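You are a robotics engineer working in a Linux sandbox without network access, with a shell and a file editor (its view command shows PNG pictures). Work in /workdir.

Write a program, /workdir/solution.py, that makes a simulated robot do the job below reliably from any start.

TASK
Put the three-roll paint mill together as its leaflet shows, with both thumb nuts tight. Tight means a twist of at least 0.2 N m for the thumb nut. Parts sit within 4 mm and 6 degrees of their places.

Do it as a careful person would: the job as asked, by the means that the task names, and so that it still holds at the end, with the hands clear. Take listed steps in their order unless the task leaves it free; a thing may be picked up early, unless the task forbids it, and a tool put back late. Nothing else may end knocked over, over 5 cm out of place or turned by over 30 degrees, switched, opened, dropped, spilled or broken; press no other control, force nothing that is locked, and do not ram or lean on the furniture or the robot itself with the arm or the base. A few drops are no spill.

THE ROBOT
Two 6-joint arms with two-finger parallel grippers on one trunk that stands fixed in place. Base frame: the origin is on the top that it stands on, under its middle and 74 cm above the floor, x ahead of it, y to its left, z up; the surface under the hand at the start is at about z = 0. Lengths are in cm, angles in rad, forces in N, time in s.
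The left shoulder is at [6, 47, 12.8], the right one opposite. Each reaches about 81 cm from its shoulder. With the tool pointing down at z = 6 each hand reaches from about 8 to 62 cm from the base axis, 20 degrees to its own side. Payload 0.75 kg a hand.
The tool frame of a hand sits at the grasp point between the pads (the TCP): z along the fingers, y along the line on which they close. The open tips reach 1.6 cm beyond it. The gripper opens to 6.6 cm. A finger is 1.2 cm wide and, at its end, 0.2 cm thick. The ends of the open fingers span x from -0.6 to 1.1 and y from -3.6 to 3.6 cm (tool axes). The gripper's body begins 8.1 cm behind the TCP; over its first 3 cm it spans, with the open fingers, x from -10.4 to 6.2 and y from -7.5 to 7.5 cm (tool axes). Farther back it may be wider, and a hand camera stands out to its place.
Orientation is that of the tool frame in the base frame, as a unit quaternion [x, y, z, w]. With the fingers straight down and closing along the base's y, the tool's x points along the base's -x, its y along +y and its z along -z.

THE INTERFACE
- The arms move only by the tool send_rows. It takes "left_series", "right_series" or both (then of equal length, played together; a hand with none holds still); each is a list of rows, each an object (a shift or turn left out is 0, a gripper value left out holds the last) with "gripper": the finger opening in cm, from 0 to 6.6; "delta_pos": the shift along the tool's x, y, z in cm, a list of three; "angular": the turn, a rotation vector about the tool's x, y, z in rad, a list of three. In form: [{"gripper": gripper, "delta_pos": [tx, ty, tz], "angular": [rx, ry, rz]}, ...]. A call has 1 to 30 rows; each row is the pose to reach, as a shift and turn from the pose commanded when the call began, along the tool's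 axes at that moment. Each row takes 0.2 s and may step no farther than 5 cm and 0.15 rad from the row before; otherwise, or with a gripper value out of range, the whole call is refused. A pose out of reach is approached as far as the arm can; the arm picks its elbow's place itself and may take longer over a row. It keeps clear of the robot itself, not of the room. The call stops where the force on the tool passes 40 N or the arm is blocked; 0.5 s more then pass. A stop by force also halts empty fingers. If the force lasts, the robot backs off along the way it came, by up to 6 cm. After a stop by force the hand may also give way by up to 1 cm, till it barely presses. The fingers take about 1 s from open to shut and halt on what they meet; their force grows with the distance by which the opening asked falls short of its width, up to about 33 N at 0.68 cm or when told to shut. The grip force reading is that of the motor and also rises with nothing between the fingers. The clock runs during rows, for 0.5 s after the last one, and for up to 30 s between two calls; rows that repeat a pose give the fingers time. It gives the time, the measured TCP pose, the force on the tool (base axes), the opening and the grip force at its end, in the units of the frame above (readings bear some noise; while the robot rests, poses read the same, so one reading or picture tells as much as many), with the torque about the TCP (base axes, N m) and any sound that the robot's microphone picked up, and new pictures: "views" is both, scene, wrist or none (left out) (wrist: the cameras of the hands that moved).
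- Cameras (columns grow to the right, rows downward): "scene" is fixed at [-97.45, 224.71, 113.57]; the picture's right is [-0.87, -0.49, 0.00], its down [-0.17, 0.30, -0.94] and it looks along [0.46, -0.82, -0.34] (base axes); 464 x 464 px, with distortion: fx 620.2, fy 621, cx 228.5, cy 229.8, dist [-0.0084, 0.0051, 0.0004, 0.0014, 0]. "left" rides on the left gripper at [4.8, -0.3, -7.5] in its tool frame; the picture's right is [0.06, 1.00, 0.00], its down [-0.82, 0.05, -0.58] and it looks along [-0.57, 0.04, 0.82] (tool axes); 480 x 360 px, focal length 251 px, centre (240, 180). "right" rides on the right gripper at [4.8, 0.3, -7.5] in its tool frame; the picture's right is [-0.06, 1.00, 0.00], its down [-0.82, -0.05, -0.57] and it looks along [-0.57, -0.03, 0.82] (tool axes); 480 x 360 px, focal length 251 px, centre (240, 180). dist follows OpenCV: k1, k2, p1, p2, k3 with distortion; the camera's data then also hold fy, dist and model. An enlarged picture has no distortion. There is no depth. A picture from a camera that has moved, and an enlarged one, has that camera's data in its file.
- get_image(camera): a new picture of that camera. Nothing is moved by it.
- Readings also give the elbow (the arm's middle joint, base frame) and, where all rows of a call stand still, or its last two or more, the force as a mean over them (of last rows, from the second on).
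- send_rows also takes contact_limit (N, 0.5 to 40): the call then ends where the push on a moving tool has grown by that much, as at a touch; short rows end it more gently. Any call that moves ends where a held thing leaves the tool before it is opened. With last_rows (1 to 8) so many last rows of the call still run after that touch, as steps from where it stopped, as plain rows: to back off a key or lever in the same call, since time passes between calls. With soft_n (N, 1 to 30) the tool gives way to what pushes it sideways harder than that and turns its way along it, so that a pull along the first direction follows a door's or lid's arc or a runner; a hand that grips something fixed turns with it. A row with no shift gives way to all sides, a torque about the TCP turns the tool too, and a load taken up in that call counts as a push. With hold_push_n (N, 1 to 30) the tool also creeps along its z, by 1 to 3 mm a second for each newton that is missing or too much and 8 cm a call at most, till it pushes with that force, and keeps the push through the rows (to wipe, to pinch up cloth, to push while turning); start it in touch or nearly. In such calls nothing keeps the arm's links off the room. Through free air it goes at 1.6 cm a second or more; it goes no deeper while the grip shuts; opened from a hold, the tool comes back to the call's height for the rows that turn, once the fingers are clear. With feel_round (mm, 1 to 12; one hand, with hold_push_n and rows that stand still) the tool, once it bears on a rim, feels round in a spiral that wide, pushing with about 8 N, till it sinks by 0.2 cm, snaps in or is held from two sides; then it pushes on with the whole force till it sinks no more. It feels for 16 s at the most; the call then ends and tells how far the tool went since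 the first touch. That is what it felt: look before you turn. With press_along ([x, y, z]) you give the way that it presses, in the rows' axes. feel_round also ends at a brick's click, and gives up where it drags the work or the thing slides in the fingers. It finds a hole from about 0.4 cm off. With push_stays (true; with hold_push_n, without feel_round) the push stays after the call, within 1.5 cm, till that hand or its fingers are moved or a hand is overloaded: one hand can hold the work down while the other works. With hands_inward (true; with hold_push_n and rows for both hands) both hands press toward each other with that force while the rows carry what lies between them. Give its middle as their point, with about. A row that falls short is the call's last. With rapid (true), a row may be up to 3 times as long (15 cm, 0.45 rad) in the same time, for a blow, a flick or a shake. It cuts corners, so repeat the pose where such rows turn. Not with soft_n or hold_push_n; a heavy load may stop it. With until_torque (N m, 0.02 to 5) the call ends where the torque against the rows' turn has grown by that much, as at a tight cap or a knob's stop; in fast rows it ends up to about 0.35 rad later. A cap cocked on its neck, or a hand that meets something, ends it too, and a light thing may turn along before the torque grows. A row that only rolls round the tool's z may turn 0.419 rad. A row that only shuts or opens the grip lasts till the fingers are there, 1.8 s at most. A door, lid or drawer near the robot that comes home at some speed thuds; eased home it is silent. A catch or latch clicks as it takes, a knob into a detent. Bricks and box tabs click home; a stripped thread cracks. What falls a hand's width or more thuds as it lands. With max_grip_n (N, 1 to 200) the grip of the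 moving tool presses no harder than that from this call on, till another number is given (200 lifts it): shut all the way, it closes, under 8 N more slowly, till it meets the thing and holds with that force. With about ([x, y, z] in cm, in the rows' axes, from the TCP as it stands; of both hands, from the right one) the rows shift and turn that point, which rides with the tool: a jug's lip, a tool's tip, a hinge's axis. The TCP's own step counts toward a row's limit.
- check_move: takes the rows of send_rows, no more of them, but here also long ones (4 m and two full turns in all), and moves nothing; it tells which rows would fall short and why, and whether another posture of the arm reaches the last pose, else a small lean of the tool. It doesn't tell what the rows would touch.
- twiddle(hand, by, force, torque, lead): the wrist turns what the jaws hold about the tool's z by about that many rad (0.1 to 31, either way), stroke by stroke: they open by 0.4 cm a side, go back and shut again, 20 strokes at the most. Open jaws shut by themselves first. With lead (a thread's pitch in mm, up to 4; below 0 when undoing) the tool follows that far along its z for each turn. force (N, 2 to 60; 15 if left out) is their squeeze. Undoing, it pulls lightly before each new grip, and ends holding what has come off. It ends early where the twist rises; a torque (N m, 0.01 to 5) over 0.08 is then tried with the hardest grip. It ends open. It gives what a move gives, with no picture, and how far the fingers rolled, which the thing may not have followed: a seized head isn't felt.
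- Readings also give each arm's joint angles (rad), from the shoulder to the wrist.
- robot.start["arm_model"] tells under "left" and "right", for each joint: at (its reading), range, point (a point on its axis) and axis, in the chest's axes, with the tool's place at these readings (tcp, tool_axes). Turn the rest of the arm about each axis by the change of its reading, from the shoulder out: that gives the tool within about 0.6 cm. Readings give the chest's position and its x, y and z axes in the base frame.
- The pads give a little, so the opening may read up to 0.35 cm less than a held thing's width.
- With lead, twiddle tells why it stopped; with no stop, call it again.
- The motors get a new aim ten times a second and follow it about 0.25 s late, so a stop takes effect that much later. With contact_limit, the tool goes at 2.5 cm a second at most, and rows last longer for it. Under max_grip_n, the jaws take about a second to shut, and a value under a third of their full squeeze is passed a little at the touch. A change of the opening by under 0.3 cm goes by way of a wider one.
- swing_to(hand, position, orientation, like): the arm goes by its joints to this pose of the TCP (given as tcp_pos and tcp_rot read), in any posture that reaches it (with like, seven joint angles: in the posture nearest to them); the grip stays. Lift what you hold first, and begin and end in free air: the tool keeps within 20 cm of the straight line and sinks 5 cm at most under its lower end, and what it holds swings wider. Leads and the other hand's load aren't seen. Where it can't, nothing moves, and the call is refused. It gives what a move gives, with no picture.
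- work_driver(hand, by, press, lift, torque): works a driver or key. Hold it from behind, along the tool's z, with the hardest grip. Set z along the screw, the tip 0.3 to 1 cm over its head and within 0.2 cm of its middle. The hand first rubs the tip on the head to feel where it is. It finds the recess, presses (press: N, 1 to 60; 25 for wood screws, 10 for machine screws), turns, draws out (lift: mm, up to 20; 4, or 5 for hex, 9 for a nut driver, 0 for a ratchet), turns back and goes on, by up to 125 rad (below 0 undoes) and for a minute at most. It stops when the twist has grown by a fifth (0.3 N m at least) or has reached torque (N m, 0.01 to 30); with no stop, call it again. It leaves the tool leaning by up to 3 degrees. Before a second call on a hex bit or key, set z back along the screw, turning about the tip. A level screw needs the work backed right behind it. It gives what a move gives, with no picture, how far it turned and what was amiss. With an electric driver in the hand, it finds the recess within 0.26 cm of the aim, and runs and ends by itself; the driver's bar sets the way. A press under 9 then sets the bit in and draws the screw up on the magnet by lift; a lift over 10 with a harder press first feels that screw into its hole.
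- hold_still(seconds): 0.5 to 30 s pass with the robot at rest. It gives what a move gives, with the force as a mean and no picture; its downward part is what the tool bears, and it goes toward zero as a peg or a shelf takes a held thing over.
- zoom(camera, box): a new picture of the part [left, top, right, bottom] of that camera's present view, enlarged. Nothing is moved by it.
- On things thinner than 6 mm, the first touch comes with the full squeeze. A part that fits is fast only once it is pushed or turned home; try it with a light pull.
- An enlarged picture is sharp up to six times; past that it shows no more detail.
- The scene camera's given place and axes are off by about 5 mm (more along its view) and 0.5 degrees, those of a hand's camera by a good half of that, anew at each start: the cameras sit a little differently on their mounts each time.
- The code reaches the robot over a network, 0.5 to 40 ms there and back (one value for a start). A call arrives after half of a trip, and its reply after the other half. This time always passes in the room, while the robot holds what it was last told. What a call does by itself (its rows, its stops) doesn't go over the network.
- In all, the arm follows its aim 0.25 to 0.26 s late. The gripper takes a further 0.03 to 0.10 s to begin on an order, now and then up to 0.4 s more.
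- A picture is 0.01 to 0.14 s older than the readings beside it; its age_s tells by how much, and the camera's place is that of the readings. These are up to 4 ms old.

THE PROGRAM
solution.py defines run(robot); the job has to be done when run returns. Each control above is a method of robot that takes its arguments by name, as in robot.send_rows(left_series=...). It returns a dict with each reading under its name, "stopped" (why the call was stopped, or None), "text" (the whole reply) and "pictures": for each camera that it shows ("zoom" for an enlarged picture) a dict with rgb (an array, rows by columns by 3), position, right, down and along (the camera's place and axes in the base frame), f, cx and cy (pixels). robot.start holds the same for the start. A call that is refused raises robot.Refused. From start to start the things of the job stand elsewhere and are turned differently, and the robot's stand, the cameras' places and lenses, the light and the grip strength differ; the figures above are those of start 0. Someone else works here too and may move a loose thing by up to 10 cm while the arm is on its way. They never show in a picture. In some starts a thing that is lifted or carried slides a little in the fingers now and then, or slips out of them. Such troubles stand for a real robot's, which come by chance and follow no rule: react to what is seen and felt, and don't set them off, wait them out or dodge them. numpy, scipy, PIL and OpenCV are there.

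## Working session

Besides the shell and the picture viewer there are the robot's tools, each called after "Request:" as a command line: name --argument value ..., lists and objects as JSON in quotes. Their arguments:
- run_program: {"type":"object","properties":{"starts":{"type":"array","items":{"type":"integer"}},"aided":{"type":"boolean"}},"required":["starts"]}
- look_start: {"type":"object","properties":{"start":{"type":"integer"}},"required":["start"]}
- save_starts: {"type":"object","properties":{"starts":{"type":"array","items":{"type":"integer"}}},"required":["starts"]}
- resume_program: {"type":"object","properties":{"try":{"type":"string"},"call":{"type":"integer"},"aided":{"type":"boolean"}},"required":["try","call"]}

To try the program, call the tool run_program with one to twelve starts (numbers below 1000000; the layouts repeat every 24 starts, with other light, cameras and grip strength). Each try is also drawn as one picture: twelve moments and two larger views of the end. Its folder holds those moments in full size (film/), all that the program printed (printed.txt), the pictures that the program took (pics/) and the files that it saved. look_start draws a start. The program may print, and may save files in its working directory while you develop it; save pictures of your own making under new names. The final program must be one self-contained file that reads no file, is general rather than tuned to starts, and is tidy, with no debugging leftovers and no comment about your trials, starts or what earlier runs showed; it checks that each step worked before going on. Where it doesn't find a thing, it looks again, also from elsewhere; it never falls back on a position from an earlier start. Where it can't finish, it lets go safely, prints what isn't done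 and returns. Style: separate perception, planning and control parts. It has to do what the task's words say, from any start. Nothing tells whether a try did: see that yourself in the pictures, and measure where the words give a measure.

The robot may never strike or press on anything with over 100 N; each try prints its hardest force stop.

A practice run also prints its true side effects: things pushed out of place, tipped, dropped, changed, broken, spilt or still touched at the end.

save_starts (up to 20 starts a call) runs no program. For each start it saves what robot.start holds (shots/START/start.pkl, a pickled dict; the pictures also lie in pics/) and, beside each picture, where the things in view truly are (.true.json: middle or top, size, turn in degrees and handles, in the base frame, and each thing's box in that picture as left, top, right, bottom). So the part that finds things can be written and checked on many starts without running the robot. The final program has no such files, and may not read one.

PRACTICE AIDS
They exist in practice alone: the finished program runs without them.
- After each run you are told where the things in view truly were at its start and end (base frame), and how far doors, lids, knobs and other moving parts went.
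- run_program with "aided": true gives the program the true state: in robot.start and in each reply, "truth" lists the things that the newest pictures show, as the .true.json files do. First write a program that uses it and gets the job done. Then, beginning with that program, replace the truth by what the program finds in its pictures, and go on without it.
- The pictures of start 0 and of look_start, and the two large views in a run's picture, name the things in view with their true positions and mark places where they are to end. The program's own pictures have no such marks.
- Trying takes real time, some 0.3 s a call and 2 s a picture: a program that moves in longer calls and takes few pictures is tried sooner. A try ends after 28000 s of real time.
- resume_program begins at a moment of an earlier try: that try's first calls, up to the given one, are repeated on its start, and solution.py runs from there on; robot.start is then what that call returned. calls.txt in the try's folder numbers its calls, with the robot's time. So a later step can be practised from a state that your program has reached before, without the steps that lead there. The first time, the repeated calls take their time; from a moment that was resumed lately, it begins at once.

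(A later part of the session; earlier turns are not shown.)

```bash
cd /workdir && cat src/h_eyes.py src/i_hands.py
```

```text
# ======================================================================================
# Control: looking
# ======================================================================================

BENCH = ((0, 72), (-66, 42))


class Cell:
    """Both arms and what is known of the bench: moves that keep off things, and looks."""

    def __init__(self, robot):
        self.robot, self.calibration = robot, Calibration(robot.start, ("left", "right"))
        self.world = World(self.calibration)
        self.left, self.right = self.arms = [Arm(robot, hand, self.calibration) for hand in ("left", "right")]
        self.left.other, self.right.other = self.right, self.left

    def room(self, arm, without=()):
        return Room(self.world, arm, load=arm.load_points(), without=without, beside=arm.other.joints)

    def go(self, arm, joints):
        route = plan_route(self.room(arm), arm.joints, joints)
        if route is None:
            raise Trouble("there is no free way for the %s arm" % arm.hand)
        arm.travel(route, 3.0 if arm.held else 4.5)

    def park(self, arm):
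        if np.abs(arm.parking - arm.joints).max() > 0.15:
            self.go(arm, arm.parking)

    def visit(self, arm, point, distance, spin=0.0, lean=0.0):
        """Bring an arm's camera to look at a point.  Returns whether it can."""
        self.park(arm.other)
        joints = plan_viewpoint(self.room(arm), self.calibration.mount(arm.hand), np.array(point), distance, spin, lean)
        if joints is not None:
            self.go(arm, joints)
        return joints is not None

    def nearest_arm(self, point):
        return min(self.arms, key=lambda arm: np.linalg.norm(arm.linkage.shoulder - point))

    def fit_fingers(self, arm):
        """Learn where the camera sits on its hand from the fingertips in its picture."""
        fingers = finger_shape(round(arm.opening, 1))
        sight = arm.look(apply(arm.tool, fingers.corners[fingers.corners[:, 2] > 0]), masked=False)

        def sighting(state):
            return inv(self.calibration.mount(arm.hand, state))

        guess, _, doubt = self.calibration.expect(sighting)
        fit = fit_shape(fingers, guess, doubt, sight.views, reaches=(14, 8, 4))
        if fit.score > 0.4:
            self.calibration.learn(sighting, fit)

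    def fit_frame(self, arm, sight, least=0.45, seen_at=None):
        """Learn the arm's errors from a sight of the frame.  Returns whether the frame was seen."""
        def sighting(state):
            return inv(sight.camera(state)) @ self.calibration.frame(state)

        self.calibration.loosen(arm.hand, Calibration.DRIFT)
        guess, _, doubt = self.calibration.expect(sighting)
        others = sight.placed(self.world.scene([FRAME]) + arm.load_scene())
        if seen_at is None:
            fit = seek_shape(FRAME, guess, doubt, sight.views, others)
        else:
            fit = fit_shape(FRAME, guess, doubt, sight.views, others, inv(sight.camera()) @ seen_at)
        if fit.score > least and fit.count > 55:
            self.calibration.learn(sighting, fit)
            return True
        return False

    def find_frame(self, arm):
        """Look for the frame, first in the middle of the bench."""
        for y, x, spin in itertools.product((-5, -20, 10), (32, 20), (0, 1.2)):
            point = apply(self.calibration.frame(), (0, 0, 0)) if self.world.frame_found else (x, y, 0)
            if self.visit(arm, point, 36, spin):
                sight = arm.look()
                finding = FRAME_PATTERN.search([sight], ((10, 56), (-35, 25)), self.world.robot)
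                if finding:
                    if not self.world.frame_found:
                        self.calibration.place_frame(finding.place)
                    if self.fit_frame(arm, sight, seen_at=finding.place):
                        self.world.frame_found = True
                        return
        raise Trouble("the %s camera does not find the frame" % arm.hand)

    def calibrate(self, arm):
        """Look at the frame from several postures.  Returns the sights."""
        self.fit_fingers(arm)
        self.find_frame(arm)
        sights = []
        for spin, lean in ((0, 0), (1.6, 0.3), (-1.6, 0.3), (0.4, 0.55), (-0.8, -0.3), (2.4, 0), (0, 0.3)):
            if len(sights) < 5 and self.visit(arm, apply(self.calibration.frame(), (0, 0, 5)), 27, spin, lean):
                sight = arm.look()
                if self.fit_frame(arm, sight):
                    sights.append(sight)
        if len(sights) < 3:
            raise Trouble("the %s camera does not make out the frame" % arm.hand)
        return sights

    def scan(self, spin=0.0):
        """Sights of the whole bench."""
        sights = []
        for row, y in enumerate((29, 10, -9, -28, -45)):
            for x in (-18, 2, 22)[::1 - 2 * (row % 2)]:
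                point = apply(self.calibration.frame(), (x, y, 0))
                arm = self.nearest_arm(point)
                if self.visit(arm, point, 38, spin):
                    sights.append(arm.look())
        return sights

    def note_find(self, thing, finding):
        thing.place = self.world.grounded(thing.kind, finding.place)
        if thing.kind is CRANK:
            self.world.post = finding.place

    def survey(self, sights):
        """Find the leaflet, the loose parts and the clutter anew, in sights of the whole bench."""
        world = self.world
        sights = [sight for arm in self.arms for sight in arm.balance([s for s in sights if s.hand == arm.hand])]
        world.things = [thing for thing in world.things if thing not in world.loose()]
        board = BOARD_PATTERN.search(sights, ((40, 85), BENCH[1]), world.scene([LEAFLET]), count=1)
        world.leaflet = board.place if board else world.leaflet
        for kind, pattern in PATTERNS.items():
            for _ in range(len(kind.seats) - sum(thing.kind is kind for thing in world.things)):
                finding = pattern.search(sights, BENCH, world.scene([POST] * (kind is CRANK)))
                if finding:
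                    world.things.append(Thing(kind, finding.place))
                    self.note_find(world.things[-1], finding)
        world.clutter = Clutter(sights, BENCH, world.scene())

    def refind(self, thing, sights, reach):
        """Look for a loose part round the place where it was.  Returns whether it was found."""
        scene = self.world.scene([thing] + [POST] * (thing.kind is CRANK))
        finding = PATTERNS[thing.kind].search(sights, around(thing.centre, reach), scene, [thing.place], 3)
        if finding:
            self.note_find(thing, finding)
        return bool(finding)

    def locate(self, arm, thing):
        """Take a nearer look at a loose part and its neighbours, and look round if it has been moved."""
        sights = []
        for distance, spin in ((24, 0), (24, 1.3), (36, -1.3), (36, 0.6)):
            if self.visit(arm, thing.centre, distance, spin):
                sights.append(arm.look(apply(thing.place, thing.kind.shape.corners)))
            if len(sights) > 1 and self.refind(thing, sights[-2:], 16):
                for other in self.world.loose():
                    if other is not thing and np.linalg.norm(other.centre - thing.centre) < 16:
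                        self.refind(other, sights[-2:], 14)
                return
        self.world.things.remove(thing)
        raise Trouble("the %s is not where it was" % thing.kind.name)
# ======================================================================================
# Control: taking parts and putting them in place
# ======================================================================================

SLIDE, FAR_SLIDE = spread((0.25, 0.05, 0.25), (1, 4, 1)), spread((0.7, 0.1, 0.7), (5, 6, 5))
PUSH = 0.55


def rubbing(inner, outer, turns=3):
    """Points of a flat spiral from one radius to another."""
    angles = np.arange(12 * turns) * np.pi / 6
    return np.linspace(inner, outer, len(angles))[:, None] * np.column_stack([np.cos(angles), np.sin(angles)])


class Handler(Cell):
    """Takes, carries and puts one part at a time, and checks each of these steps."""

    def joints_at(self, arm, *tools):
        """The joints for the first of these poses that is in reach and has room."""
        room = self.room(arm)
        for tool in tools:
            joints = arm.linkage.solve(tool, 0.03)
            if joints is not None and room(joints) > -0.3:
                return joints
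        raise Trouble("the %s hand has no room there" % arm.hand)

    def measure(self, arm, thing, doubt):
        """Fit a part near its place in a close look.  Returns its pose on the bench, or None."""
        shape, place = thing.kind.shape, self.world.place_of(thing)
        sight = arm.look(apply(place, shape.corners))
        camera, _, camera_doubt = self.calibration.expect(sight.camera)
        guess, others = inv(camera) @ place, sight.placed(self.world.scene([thing]))
        doubt = turned_about_centre(doubt, shape, place) + carry(camera_doubt, inv(guess))
        fit = seek_shape(shape, guess, doubt, sight.views, others)
        needed = 0.3 if sight.agreement(shape, fit.place, others)[0] > -0.5 else 0.5
        return camera @ fit.place if fit.score > needed else None

    def follow_part(self, arm, thing, doubt):
        """Correct a loose part's place from the hand that is on its way to it."""
        place = self.measure(arm, thing, doubt)
        if place is None:
            raise Trouble("the %s does not show where it was" % thing.kind.name)
        thing.place = place

    def check_hold(self, arm):
        """Make sure that the part is still between the fingers."""
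        if not arm.holds(arm.width):
            raise Trouble("the fingers read %.1f cm, which is not the %s" % (arm.opening, arm.held.kind.name))

    def fit_held(self, arm, doubt, swung=False):
        """See how the part lies in the hand, where it may also have swung far.  doubt is given at the
        fingertips, in the tool's axes.  Returns the sight, and whether the part was made out in it."""
        self.check_hold(arm)
        sight, mount, shape = arm.look(), self.calibration.mount(arm.hand), arm.held.kind.shape
        tips, others = pose((FINGER_MIDDLE, 0, 1)), sight.placed(self.world.scene())

        def fit_at(pivot, doubt):
            in_hand = tips @ pose(rotation=rot(Y * pivot * DEG)) @ inv(tips) @ arm.in_hand
            return seek_shape(shape, inv(mount) @ in_hand, carry(doubt, inv(in_hand) @ tips), sight.views, others)

        fit = fit_at(0, doubt)
        if swung and fit.score < 0.45:
            slid = max((fit_at(pivot, FAR_SLIDE) for pivot in range(-48, 49, 12)), key=lambda fit: fit.score)
            fit = slid if slid.score > max(0.45, fit.score + 0.15) and slid.count > 0.6 * fit.count else fit
        if fit.score > 0.3:
            arm.in_hand = mount @ fit.place
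        return sight, fit.score > 0.3

    def review(self, arm, doubt):
        """See anew where the held part and the frame are."""
        sight, seen = self.fit_held(arm, doubt, swung=True)
        if not seen:
            raise Trouble("the %s does not show in the hand as it was taken" % arm.held.kind.name)
        self.fit_frame(arm, sight, 0.3)

    def take(self, thing, take):
        arm, grip = take.arm, take.grip
        self.park(arm.other)

        def tool(back=0.0):
            return thing.place @ grip.tool @ pose(-Z * back)

        self.world.tries.append((arm, tool()))
        cramped = Room(self.world, arm, FULL_OPENING, without=[thing]).of_hand(tool(RETREAT)) < 1.0
        arm.grip(take.opening if cramped else FULL_OPENING)
        self.go(arm, self.joints_at(arm, tool(HOVER), tool(RETREAT)))
        self.follow_part(arm, thing, PATTERNS[thing.kind].doubt)
        arm.settle(tool(RETREAT), 0.2)
        self.follow_part(arm, thing, PATTERNS[thing.kind].doubt / 4)
        arm.settle(tool(RETREAT), 0.2, opening=take.opening)
        for back in (1.8, 0):
            arm.line(tool(back), stride=0.6, pressing=True)
            if gap(arm.tool, tool(back))[0] < 0.9:
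                arm.settle(tool(back), 0.15, 4)
            if (np.abs((inv(tool(back)) @ arm.tool)[:3, 3]) > (0.6, 0.6, 0.45)).any():
                raise Trouble("the fingers met something on their way to the %s" % thing.kind.name)
        arm.grip(0)
        arm.held, arm.width, thing.held = thing, grip.width, True
        arm.in_hand = shifted(inv(grip.tool), (inv(arm.tool) @ tool())[:3, 3] * (1, 0, 1))
        self.check_hold(arm)
        start = arm.tool
        for shift in take.way_out:
            arm.line(shifted(start, shift), stride=0.8)
        self.calibration.loosen(arm.hand, 0.3 * DEG)
        self.fit_held(arm, spread((0.2, 0.07, 0.2), (1.5, 4, 1.5)), swung=True)

    def let_go(self, arm):
        """Open the fingers a little, draw them back, and open them fully."""
        thing = arm.held
        thing.place, thing.held, arm.held = arm.tool @ arm.in_hand, False, None
        arm.grip(min(FULL_OPENING, arm.width + RELEASE))
        self.calibration.loosen(arm.hand, 0.3 * DEG)
        self.withdraw(arm)

    def withdraw(self, arm):
        """Back an empty hand out along its fingers, till it has room to open."""
        room, wide = self.room(arm), Room(self.world, arm, FULL_OPENING, beside=arm.other.joints)
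        for _ in range(6):
            back = arm.tool @ pose(-2 * Z)
            joints = arm.linkage.solve(back, 0.02)
            if wide.of_hand(arm.tool) > 2.0 or joints is None or room(joints) < min(-0.3, room(arm.joints) - 0.3):
                break
            arm.line(back)
        if wide.of_hand(arm.tool) < 0.3:
            self.park(arm)
        arm.grip(FULL_OPENING)

    def set_down(self, arm, place):
        """Put the held part on the bench."""
        def tool(height):
            return shifted(place, height * Z) @ inv(arm.in_hand)

        self.go(arm, self.joints_at(arm, tool(5), tool(3)))
        self.fit_held(arm, SLIDE, swung=True)
        arm.settle(tool(2), 0.3)
        self.feel_in(arm, place, Z, -3, lambda height: 0, 0.9)
        self.let_go(arm)

    def slide(self, arm, place):
        """Slide the held part along its support."""
        arm.line(shifted(place, SKIM * Z) @ inv(arm.in_hand), stride=0.6)
        arm.line(place @ inv(arm.in_hand))
        self.let_go(arm)

    def bring(self, arm, seat):
        """Carry the held part to the start of its way in, and see where the frame is on the way."""
        kind = arm.held.kind

        def tool(shift):
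            return self.calibration.frame() @ shifted(seat, shift) @ inv(arm.in_hand)

        lookouts = kind.detour[:1] or [kind.way_in + height * Z for height in (8, 6, 4, 2, 1)]
        self.go(arm, self.joints_at(arm, *map(tool, lookouts)))
        self.review(arm, SLIDE)
        for shift in kind.detour[1:]:
            arm.line(tool(shift))
        arm.settle(tool(kind.way_in), 0.2)
        self.review(arm, SLIDE)

    def feel_in(self, arm, aim, way, short, rubs, push=PUSH):
        """Push the held part lightly along -way till it is `short` of its aim.  Where it is held up,
        rub it round in widening circles, as often as `rubs` allows for the height that is left."""
        across = np.array([X, np.cross(way, X)]) if abs(way[2]) > 0.5 else np.array([Z, np.cross(way, Z)])

        def offset():
            shift = (arm.tool @ arm.in_hand - aim)[:3, 3]
            return shift @ way, across @ shift

        height, spot, bias, stalls = offset()[0], np.zeros(2), np.zeros(2), 0
        while height > short + 0.1 and stalls <= rubs(height):
            sink = max(height - push - 0.08 * stalls, short - (0.2 if short else push))
            rub = rubbing(0.15 * stalls, 0.15 * stalls + 0.25) if stalls else []
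            path = [shifted(aim, (spot + bias + shift) @ across + sink * way) @ inv(arm.in_hand) for shift in (*rub, 0)]
            arm.trace([between(arm.tool, path[0], 0.5)] + path, pressing=True)
            before, (height, aside) = height, offset()
            if np.linalg.norm(aside) > 1.1:
                return
            if stalls and before - height > 0.3 * push:
                self.fit_held(arm, SLIDE / 4)
                (height, spot), bias, stalls = offset(), np.zeros(2), 0
            else:
                stalls += before - height < 0.2 * push or stalls > 0
                bias = (bias + 0.6 * (spot - aside)).clip(-0.35 - 0.15 * stalls, 0.35 + 0.15 * stalls)

    def misfit(self, kind, place, seat):
        """How far a part is from a seat: along its way in, across it, and by what angle."""
        local = inv(self.calibration.frame()) @ place
        shift, way = apply(local, kind.shape.centre) - apply(seat, kind.shape.centre), unit(kind.way_in)
        turn = rotvec((inv(seat) @ local)[:3, :3])
        return shift @ way, np.linalg.norm(np.cross(shift, way)), np.linalg.norm(turn * kind.matters)

    def push_home(self, arm, seat, short):
        """Push the held part to its seat, or so far in that it will fall the rest of the way."""
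        kind = arm.held.kind

        def rubs(height):
            return 0 if height < 0.3 else 1 if height < kind.fall + 0.4 else 3

        for _ in range(3):
            frame = self.calibration.frame()
            way, aim = frame[:3, :3] @ kind.way_in, frame @ seat
            arm.settle(shifted(aim, way) @ inv(arm.in_hand), 0.12)
            for _ in range(2):
                self.feel_in(arm, aim, unit(way), short, rubs)
                self.fit_held(arm, SLIDE / 4)
                left, across, angle = self.misfit(kind, arm.tool @ arm.in_hand, seat)
                if angle < 4 * DEG:
                    break
                arm.line(shifted(aim, (left + 0.3) * unit(way)) @ inv(arm.in_hand))
            if left < kind.fall + 0.4 and across < 0.6 and angle < 6 * DEG:
                return
            arm.line(shifted(arm.tool, way - left * unit(way)), stride=0.8)
            arm.settle(shifted(aim, way) @ inv(arm.in_hand), 0.2)
            self.review(arm, SLIDE)
        raise Trouble("the %s does not go into its place" % kind.name)

    def is_in(self, kind, place, seat, above):
        left, across, angle = self.misfit(kind, place, seat)
        return -0.35 < left < 0.35 + above and across < 0.4 and angle < 5 * DEG + 0.1 * above

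    def sits(self, thing, above=0.0):
        """Look whether a part that was let go is in its seat, or at most so far above it."""
        middle = apply(self.world.place_of(thing), thing.kind.shape.centre)
        arm = self.nearest_arm(middle)
        for spin in (0, 1.3, -1.3):
            if self.visit(arm, middle, 20, spin):
                self.fit_frame(arm, arm.look(), 0.3)
                place = self.measure(arm, thing, spread((0.3, 0.3, 0.3 + above / 2), 3))
                if place is not None:
                    thing.place = place
                    if self.is_in(thing.kind, place, thing.seat, above):
                        return True
        return False
```

```bash
cd /workdir && cat src/ia_nuts.py src/j_job.py src/da_search.py
```

```text
# ======================================================================================
# Control: the thumb nuts
# ======================================================================================

SWING = 2.62  # how far the wrist rolls to either side in a stroke
NUT_RUN = 0.9  # how far a nut runs down its stud
TIGHT, WRIST_FRICTION = 0.22, 0.07  # N m
ON_NUT = pose(rotation=DOWN) @ pose((-FINGER_MIDDLE, 0, -FINGERTIP))


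class Fitter(Handler):
    """Also starts the nuts on their studs and tightens them."""

    def over_stud(self, seat, height, aside=(0, 0)):
        return self.calibration.frame() @ pose(seat[:3, 3] + (*aside, height))

    def stroke(self, arm, axis, hold, roll, **options):
        """Turn the hand, which is at `hold` in these axes, about their z till the wrist has this roll."""
        angles = np.linspace(arm.joints[5], roll, 2 + int(abs(roll - arm.joints[5]) / 0.12))[1:]
        return arm.follow([plan_twist(arm.linkage, axis, hold, angle) for angle in angles], **options)

    def start_nut(self, arm, seat):
        """Press the held nut on its stud and turn it, till a light pull shows that the thread has taken."""
        for aside in [(0, 0), (0, 0.22), (0, -0.22), (0.22, 0), (-0.22, 0), (0, 0.42), (0, -0.42)]:
            self.stroke(arm, self.over_stud(seat, 2.2), inv(arm.in_hand), -SWING)
            self.review(arm, SLIDE / 4)
            hold = inv(arm.in_hand)
            arm.settle(arm.linkage.tool(plan_twist(arm.linkage, self.over_stud(seat, 1.4, aside), hold, -SWING)), 0.1)
            for height, roll in ((0.8, -SWING), (0.2, -SWING), (0.4, SWING)):
                self.stroke(arm, self.over_stud(seat, height, aside), hold, roll, pressing=True)
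            low = arm.tool
            arm.line(shifted(low, 0.9 * Z), pressing=True)
            self.check_hold(arm)
            if arm.tool[2, 3] - low[2, 3] < 0.35:
                arm.line(low, pressing=True)
                return
        raise Trouble("the thumb nut does not take on its stud")

    def tighten(self, seat):
        """Run the nut on a stud down stroke by stroke, till it bears the twist asked for."""
        arm = self.nearest_arm(self.over_stud(seat, 0)[:3, 3])
        self.park(arm.other)
        self.go(arm, plan_twist(arm.linkage, self.over_stud(seat, 5), ON_NUT, -SWING))
        self.fit_frame(arm, arm.look(), 0.3)
        start = arm.linkage.tool(plan_twist(arm.linkage, self.over_stud(seat, 0.8), ON_NUT, -SWING))
        arm.settle(shifted(start, 2.5 * Z), 0.2, opening=5.0)
        for _ in range(12):
            arm.settle(start, 0.2, 3)
            arm.grip(0)
            try:
                if not arm.holds(NUT_WIDTH):
                    raise Trouble("the fingers read %.1f cm, which is not the thumb nut" % arm.opening)
                ended = self.stroke(arm, self.over_stud(seat, 0.6), ON_NUT, SWING - 0.4, pressing=True, until_torque=0.3)
                tight = (ended or arm.twist > TIGHT) and self.tightness(arm) > TIGHT
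            finally:
                arm.grip(5.0)
            if tight:
                self.withdraw(arm)
                return
            self.stroke(arm, self.over_stud(seat, 0.9), ON_NUT, -SWING)
        raise Trouble("the thumb nut does not get tight")

    def tightness(self, arm):
        """The twist that the nut bears when the hand turns on by a little, less the wrist's friction."""
        twists = []
        for _ in range(3):
            arm.send([{"angular": [0, 0, 0.05]}] * 3)
            twists.append(arm.twist)
        arm.send([{"angular": [0, 0, -0.05]}] * 3)
        return sorted(twists)[1] - WRIST_FRICTION
# ======================================================================================
# Control: the leaflet's steps
# ======================================================================================


class Job(Fitter):
    ATTEMPTS = 6

    def prepare(self):
        sights = self.calibrate(self.right) + self.calibrate(self.left)
        self.survey(sights + self.scan())

    def pick_part(self, kind, seat):
        """The loose part of a kind that lies handiest; if none is known, the bench is searched again."""
        for spin in (1.2, -1.2, 0):
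            if self.world.loose(kind):
                goal = (self.calibration.frame() @ seat)[:3, 3]
                return min(self.world.loose(kind), key=lambda thing: np.linalg.norm(thing.centre - goal))
            self.survey(self.scan(spin))
        raise Trouble("no %s is to be seen" % kind.name)

    def relay(self, thing, seat):
        """Carry a loose part to a better place on the bench, or else slide it to where it can be lifted."""
        carried = plan_relay(self.world, self.arms, thing, seat)
        transfer = carried or plan_slide(self.world, self.arms, thing)
        if transfer is None:
            raise Trouble("no hand can get at the %s" % thing.kind.name)
        self.take(thing, transfer.take)
        (self.set_down if carried else self.slide)(transfer.take.arm, transfer.place)

    def clear_frame(self):
        for thing in self.world.loose():
            for _ in range(3):
                if on_frame(self.world, thing):
                    self.locate(self.nearest_arm(thing.centre), thing)
                    self.relay(thing, thing.kind.seats[0])

    def mount(self, kind, seat):
        """Bring a part of a kind to a seat, and let go of it there."""
        thing = self.pick_part(kind, seat)
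        for _ in range(3):
            self.locate(self.nearest_arm(thing.centre), thing)
            if kind is NUT and self.is_in(kind, thing.place, seat, NUT_RUN):
                thing.seat = seat
                return thing
            transfer = plan_transfer(self.world, self.arms, thing, seat)
            if transfer:
                break
            self.relay(thing, seat)
        else:
            raise Trouble("no hand can bring the %s to its place" % kind.name)
        arm = transfer.take.arm
        self.take(thing, transfer.take)
        self.world.tries.append((arm, self.calibration.frame() @ transfer.seat @ transfer.take.grip.tool))
        self.bring(arm, transfer.seat)
        if kind is NUT:
            self.start_nut(arm, transfer.seat)
        else:
            self.push_home(arm, transfer.seat, transfer.short)
        thing.seat = transfer.seat
        self.let_go(arm)
        return thing

    def fill(self, kind, seat):
        """One step of the leaflet: mount a part, tighten it if it is a nut, and see that it sits."""
        thing = self.world.seated_at(seat) or self.mount(kind, seat)
        if not self.sits(thing, NUT_RUN if kind is NUT else 0):
            thing.seat = None
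            raise Trouble("the %s does not sit in its place" % kind.name)
        if kind is NUT:
            self.tighten(seat)
            if not self.sits(thing):
                raise Trouble("the thumb nut has not run down to its comb")

    def put_aside(self, arm):
        """Lift the held part out of wherever it is, and set it down on the bench."""
        thing, grip = arm.held, Grip(inv(arm.in_hand), arm.width)
        thing.place, start = arm.tool @ arm.in_hand, arm.tool
        if self.room(arm)(arm.joints) < 1.0:
            for shift in plan_way_out(self.world, arm, thing, grip) or [3 * Z]:
                arm.line(shifted(start, shift), stride=0.8)
        transfer = plan_set_down(self.world, self.arms, thing, thing.kind.seats[0], [Take(arm, grip, 0, [], 0)])
        if transfer is None:
            raise Trouble("there is no place to put the %s down" % thing.kind.name)
        self.set_down(arm, transfer.place)

    def recover(self):
        """After a trouble: put down what is held, and free the hands."""
        for arm in self.arms:
            if arm.held is None:
                self.withdraw(arm)
            elif arm.holds(arm.width):
                self.put_aside(arm)
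            else:
                self.let_go(arm)

    def persist(self, step, *arguments):
        """Do a step, and after a trouble do it anew."""
        for attempt in range(self.ATTEMPTS):
            try:
                if attempt:
                    self.recover()
                return step(*arguments)
            except (Trouble, self.robot.Refused) as trouble:
                print("Trouble:", trouble)
        raise Trouble("giving up after %d attempts" % self.ATTEMPTS)

    def assemble(self):
        self.persist(self.prepare)
        self.finish()

    def finish(self):
        self.persist(self.clear_frame)
        for kind in LEAFLET_ORDER:
            for seat in kind.seats:
                if not self.world.seated_at(seat):
                    self.persist(self.fill, kind, seat)
                    print("In place:", kind.name)
        for arm in self.arms:
            self.persist(self.park, arm)


def run(robot):
    Job(robot).assemble()
# ======================================================================================
# Perception: finding things on the bench
# ======================================================================================

CELL = 0.4


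def blur(image, sigma):
    return cv2.GaussianBlur(image, (0, 0), sigma)


def ramp(values, low, high):
    return np.clip((values - low) / (high - low), 0, 1)


def disc(radius):
    return cv2.getStructuringElement(cv2.MORPH_ELLIPSE, (2 * int(radius) + 1,) * 2)


def materials_of(view, pixels_per_cm):
    """For each of the materials up to PAPER, how much each pixel looks like it, from 0 to 1.

    Against the bench, sheet steel is a little bluer, and granite and paper are a little warmer."""
    soft = blur(view.raw, 1.1)
    tint, brightness = looks(soft)[..., 0], soft.mean(2)
    green = (2 * soft[..., 1] - soft[..., 0] - soft[..., 2]) / (soft.sum(2) + soft[..., 1] + 40)
    light, grain = looks(view.raw)[..., 1], max(1.0, pixels_per_cm / 9)
    rough = blur(cv2.medianBlur(np.abs(blur(light, 0.5 * grain) - blur(light, 1.5 * grain)), 5), grain)
    grey, lit, warm = ramp(np.abs(tint), 0.14, 0.09), ramp(brightness, 55, 85), ramp(tint, -0.12, -0.24)
    bench = ramp(np.abs(tint), 0.022, 0.012) * ramp(rough, 0.03, 0.015) * lit
    speckled = grey * lit * ramp(tint, 0.02, 0.005) * ramp(rough, 0.015, 0.035)
    return [bench, ramp(tint, 0.14, 0.26), warm * ramp(green, 0.01, 0.04),
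            grey * ramp(tint, 0.014, 0.028) * ramp(brightness, 25, 45),
            cv2.morphologyEx(speckled, cv2.MORPH_OPEN, disc(0.8 * pixels_per_cm)), grey * ramp(brightness, 105, 70),
            warm * ramp(green, 0.04, 0.01), 1 - bench]


class Sight:
    """The views of a hand's camera from one posture.  Its pose follows the calibration."""

    def __init__(self, hand, reading, calibration, view):
        self.hand, self.reading, self.calibration, self.views = hand, reading, calibration, [view]

    def camera(self, state=None):
        return self.calibration.camera(self.hand, self.reading, state)

    def placed(self, scene):
        """A scene in the camera's axes."""
        inward = inv(self.camera())
        return [(shape, inward @ place) for shape, place in scene]

    def materials(self):
        return materials_of(self.views[0], self.views[0].f / (self.camera()[2, 3] + 2))

    def agreement(self, shape, place, others):
        """How well the materials suit a shape at a pose in the camera, from -1 to 1, and the
        share of the shape that is in view.  Its main material must not go on beyond its outline."""
        view = self.views[0]
        corners = view.project(apply(place, shape.corners))
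        low, high = corners.min(0) - 7, corners.max(0) + 7
        pixels = np.stack(np.meshgrid(*np.linspace(low, high, 44).T), -1)
        rays = view.rays(pixels).reshape(-1, 3)
        depth, material = (a.reshape(44, 44) for a in cast_scene([(shape, place)], rays)[:2])
        other_depth = cast_scene(others, rays)[0].reshape(44, 44)
        shown = view.holds(pixels) & (depth < other_depth + 0.5)
        size = 1 + 2 * np.round(66 / (high - low)[::-1]).astype(int)
        inner = ndimage.minimum_filter(material, size) == ndimage.maximum_filter(material, size)
        parts = [read_at(self.materials[m], pixels)[shown & inner & (material == m)] for m in range(BLUE, STEEL)]
        weights = np.sqrt([len(part) for part in parts])
        fits = [2 * part.mean() - 1 if len(part) else 0 for part in parts]
        outside = view.holds(pixels) & inner & np.isinf(depth) & np.isinf(other_depth)
        outside &= ndimage.maximum_filter(np.isfinite(depth), 2 * size + 3)
        main = BLUE + weights.argmax()
        spill = (main != PAPER) * read_at(self.materials[main], pixels)[outside].sum() / (outside.sum() + 1)
        return (weights @ fits / (weights.sum() + 1e-9) - 2 * max(0, spill - 0.1),
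                shown.sum() / max(1, np.isfinite(depth).sum()))


class Chart:
    """A part of the bench as several sights show it, seen from straight above.

    Only a thing's true height brings the sights into agreement, so drawings on the leaflet do
    not pass for parts.  What the known `scene` hides or accounts for is left out."""

    def __init__(self, sights, area, scene, cell=CELL):
        self.cells = np.stack(np.meshgrid(*(np.arange(*span, cell) for span in area), indexing="ij"), -1)
        self.sights, self.layers = [], {}
        for sight in sights:
            rays = sight.views[0].rays(sight.views[0].grid(3))
            depth, material, _ = cast_scene(sight.placed(scene), rays.reshape(-1, 3))
            depth = cv2.erode(np.minimum(depth, 1e3).reshape(rays.shape[:2]).astype(np.float32), disc(1))
            self.sights.append((sight, depth, material.reshape(depth.shape)))

    def level(self, height):
        """For each sight: where it has the cells of a level, how steeply it looks down on them
        (0 where they are out of view), and how far behind them the known scene lies."""
        points = np.dstack([self.cells, np.full(self.cells.shape[:2], height)])
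        for sight, depth, known in self.sights:
            view, inward = sight.views[0], inv(sight.camera())
            seen = apply(inward, points)
            pixels = view.project(seen)
            steepness = np.maximum(-unit(seen) @ inward[:3, 2], 0) * view.holds(pixels) * (seen[..., 2] > 5)
            yield sight, known, pixels, steepness, read_at(depth, pixels / 3) - seen[..., 2]

    def layer(self, material, height):
        """The mean share of a material at a level.  It fades where no sight has a say."""
        if (material, height) not in self.layers:
            total, weight = 0, 0.02
            for sight, known, pixels, steepness, behind in self.level(height):
                due = cv2.dilate((known == material).astype(np.float32), disc(1))
                say = steepness ** 4 * (behind > -0.5)
                total = total + say * read_at(sight.materials[material], pixels) * (1 - read_at(due, pixels / 3))
                weight = weight + say
            self.layers[material, height] = (total / weight).astype(np.float32)
        return self.layers[material, height]

    def peaks(self, stencil, count, least=0.25):
        """The places where the chart is most like a stencil: pairs of likeness and pose."""
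        scores = np.zeros((len(stencil.yaws), *self.cells.shape[:2]), np.float32)
        for key, (points, weights) in stencil.groups.items():
            for score, yaw in zip(scores, stencil.yaws):
                index = np.round(points @ rot(Z * yaw)[:2, :2].T / CELL).astype(int)
                reach = np.abs(index).max(0)
                kernel = np.zeros(2 * reach + 1, np.float32)
                np.add.at(kernel, tuple((index + reach).T), weights)
                score += cv2.filter2D(self.layer(*key), -1, kernel, borderType=cv2.BORDER_CONSTANT)
        found = []
        while len(found) < count and scores.max() > least:
            k, i, j = np.unravel_index(scores.argmax(), scores.shape)
            found.append((scores[k, i, j], pose((*self.cells[i, j], 0), rot(Z * stencil.yaws[k])) @ stencil.rest))
            apart = np.linalg.norm(self.cells - self.cells[i, j], axis=2) > stencil.size
            scores[np.abs(wrap(stencil.yaws - stencil.yaws[k])) < 0.9] *= apart
        return found


def resting(shape, rotation=None):
    """The pose of a shape that is turned so and lies on the bench, with its middle over the origin."""
    place = pose(rotation=rotation) @ pose(-shape.centre)
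    return shifted(place, -Z * apply(place, shape.corners)[:, 2].min())


class Stencil:
    """What a shape at rest shows from above: its materials at their heights, weighted so that a
    perfect match sums to 1, and a margin in which its main material has to end."""

    MARGIN = 1.2

    def __init__(self, shape, rotation=None, lift=0.0, yaws=range(0, 360, 10)):
        self.rest = shifted(resting(shape, rotation), lift * Z)
        extent = np.abs(apply(self.rest, shape.corners)).max(0)
        self.yaws, self.size = np.array(yaws) * DEG, max(2.0, 0.7 * extent[:2].max())
        cells = np.stack(np.meshgrid(*(np.arange(-e, e, CELL / 2) for e in extent[:2] + self.MARGIN)), -1)
        eye, inward = Z * 1e4, inv(self.rest)
        rays = (np.dstack([cells, np.zeros(cells.shape[:2])]) - eye).reshape(-1, 3) @ inward[:3, :3].T
        depth, material = (a.reshape(cells.shape[:2]) for a in shape.cast(apply(inward, eye), rays)[:2])
        step = max(1.0, round(extent[2] / 5))
        height = np.round(eye[2] * (1 - np.minimum(depth, 1)) / step) * step
        roots = np.sqrt([(material == m).sum() * (TABLE < m < STEEL) for m in range(HOLE + 1)])
        distance, nearest = ndimage.distance_transform_edt(material != roots.argmax(), CELL / 2, return_indices=True)
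        margin = (material == TABLE) & (distance > 0.3) & (distance < self.MARGIN)
        weights = ((roots > 0) / np.maximum(roots, 1))[material] / roots.sum() - 0.7 * margin / margin.sum()
        keys = np.dstack([np.where(margin, roots.argmax(), material), np.where(margin, height[tuple(nearest)], height)])
        self.groups = {}
        for key in np.unique(keys[weights != 0], axis=0):
            chosen = (keys == key).all(2) & (weights != 0)
            self.groups[int(key[0]), key[1]] = cells[chosen], weights[chosen]


class Clutter:
    """Whatever else stands on the bench: the columns of space that no sight shows to be empty."""

    STEP, LOW, TOP = 0.8, 7, 24

    def __init__(self, sights, area, scene):
        chart = Chart(sights, area, scene, self.STEP)
        bare = {sight: cv2.erode(blur(sight.materials[TABLE], 1.0), disc(2)) for sight in sights}
        columns = [np.ones(chart.cells.shape[:2], bool)]
        for height in np.arange(self.STEP, self.TOP, self.STEP):
            empty, filled = 0, 0
            for sight, _, pixels, steepness, behind in chart.level(height):
                has_say, is_bare = (steepness > 0.4) & (behind > 500), read_at(bare[sight], pixels) > 0.5
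                empty, filled = empty + (has_say & is_bare), filled + (has_say & ~is_bare)
            columns.append(columns[-1] & (filled >= 2) & (filled > 4 * empty))
        solid = np.dstack([columns[1], *columns[1:], np.zeros_like(columns[0])])
        solid[0, 0, 0] = True
        self.field = self.STEP * (ndimage.distance_transform_edt(~solid) - ndimage.distance_transform_edt(solid))
        self.corner = np.append(chart.cells[0, 0], 0)

    def distance(self, points):
        """How far points are from the clutter.  Low down, shadows and the blur round known things
        swell it, so there it counts for less."""
        index = (points - self.corner) / self.STEP
        inner = index.clip(0, np.array(self.field.shape) - 1)
        distance = ndimage.map_coordinates(self.field, inner.T, order=1) + self.STEP * np.linalg.norm(index - inner, axis=1)
        return np.where(points[:, 2] < self.LOW, distance + 1.5, distance + 0.5)


class Finding:
    """Where a shape seems to be; merit runs from 0 to 1."""

    def __init__(self, merit, place):
        self.merit, self.place = merit, place

    def __gt__(self, other):
        return self.merit > other.merit


def examine(sights, shape, place, doubt, scene, most=3):
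    """Fit a shape near a pose in the sights that show it best."""
    ranked = []
    for sight in sights:
        camera, view = sight.camera(), sight.views[0]
        centre = apply(inv(camera) @ place, shape.centre)
        if centre[2] > 5 and view.holds(view.project(apply(inv(camera) @ place, shape.corners))).mean() > 0.3:
            shown = sight.agreement(shape, inv(camera) @ place, sight.placed(scene))[1]
            ranked.append((shown ** 2 * max(0.1, -unit(centre) @ camera[2, :3]) / np.linalg.norm(centre), sight))
    merits, places, weights = [], [], []
    for weight, sight in sorted(ranked, key=lambda entry: -entry[0])[:most]:
        camera, others = sight.camera(), sight.placed(scene)
        fit = seek_shape(shape, inv(camera) @ place, doubt, sight.views, others)
        agreement, shown = sight.agreement(shape, fit.place, others)
        merits.append(fit.score * max(agreement, 0) * min(1, 2 * shown))
        places.append(to_step(inv(place) @ camera @ fit.place))
        weights.append(weight + 1e-9)
    if not merits:
        return Finding(0.0, place)
    step = np.average(places, 0, np.multiply(weights, np.square(merits) + 1e-6))
    return Finding(np.average(merits, weights=weights), place @ to_pose(step))


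class Pattern:
    """How to look for a shape: the merit that a finding needs, the ways in which the shape may
    rest, and how far it may be from these."""

    def __init__(self, shape, least, doubt, *stencils):
        self.shape, self.least, self.doubt = shape, least, doubt
        self.stencils = [Stencil(shape, **options) for options in stencils or [{}]]

    def examine(self, sights, place, scene):
        return examine(sights, self.shape, place, turned_about_centre(self.doubt, self.shape, place), scene)

    def search(self, sights, area, scene, hints=(), count=6):
        """The best place for the shape in an area of the bench or at some hinted poses, or None."""
        chart = Chart(sights, area, scene)
        peaks = sorted((peak for s in self.stencils for peak in chart.peaks(s, count)), key=lambda peak: -peak[0])
        places = [place for likeness, place in peaks[:2 * count] if likeness > 0.6 * peaks[0][0]]
        best = Finding(0.0, None)
        for place in [*hints, *places]:
            best = max(best, self.examine(sights, place, scene))
        if best.merit > 0:
            best = max(best, self.examine(sights, best.place, scene))
        return best if best.merit > self.least else None


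def turned_about_centre(doubt, shape, place):
    """A covariance given about a shape's middle and along the bench's axes, in the shape's own axes."""
    return carry(doubt, pose(shape.centre, place[:3, :3].T))


def around(point, reach):
    return [(middle - reach, middle + reach) for middle in point[:2]]


# Parts are sought in this order, so that a roll with more gears can't pass for one with fewer.
ON_BENCH = spread((0.5, 0.5, 0.15), (1, 1, 5))
PATTERNS = {CRANK: Pattern(CRANK_ON_POST, 0.25, ON_BENCH),
            **{kind: Pattern(kind.shape, 0.15, spread(0.5, 5), {"lift": -0.3}, {"lift": 0.8}) for kind in ROLLS},
            **{kind: Pattern(kind.shape, 0.25, ON_BENCH) for kind in (CHUTE, HOPPER, COMB)},
            NUT: Pattern(NUT.shape, 0.4, ON_BENCH, {"yaws": [0]})}
FRAME_PATTERN = Pattern(FRAME, 0.3, spread(1.0, 5))
BOARD_PATTERN = Pattern(BOARD, 0.4, spread((2, 2, 0.3), (0.5, 1, 5)), *({"yaws": [yaw]} for yaw in (-7, 0, 7)))
```

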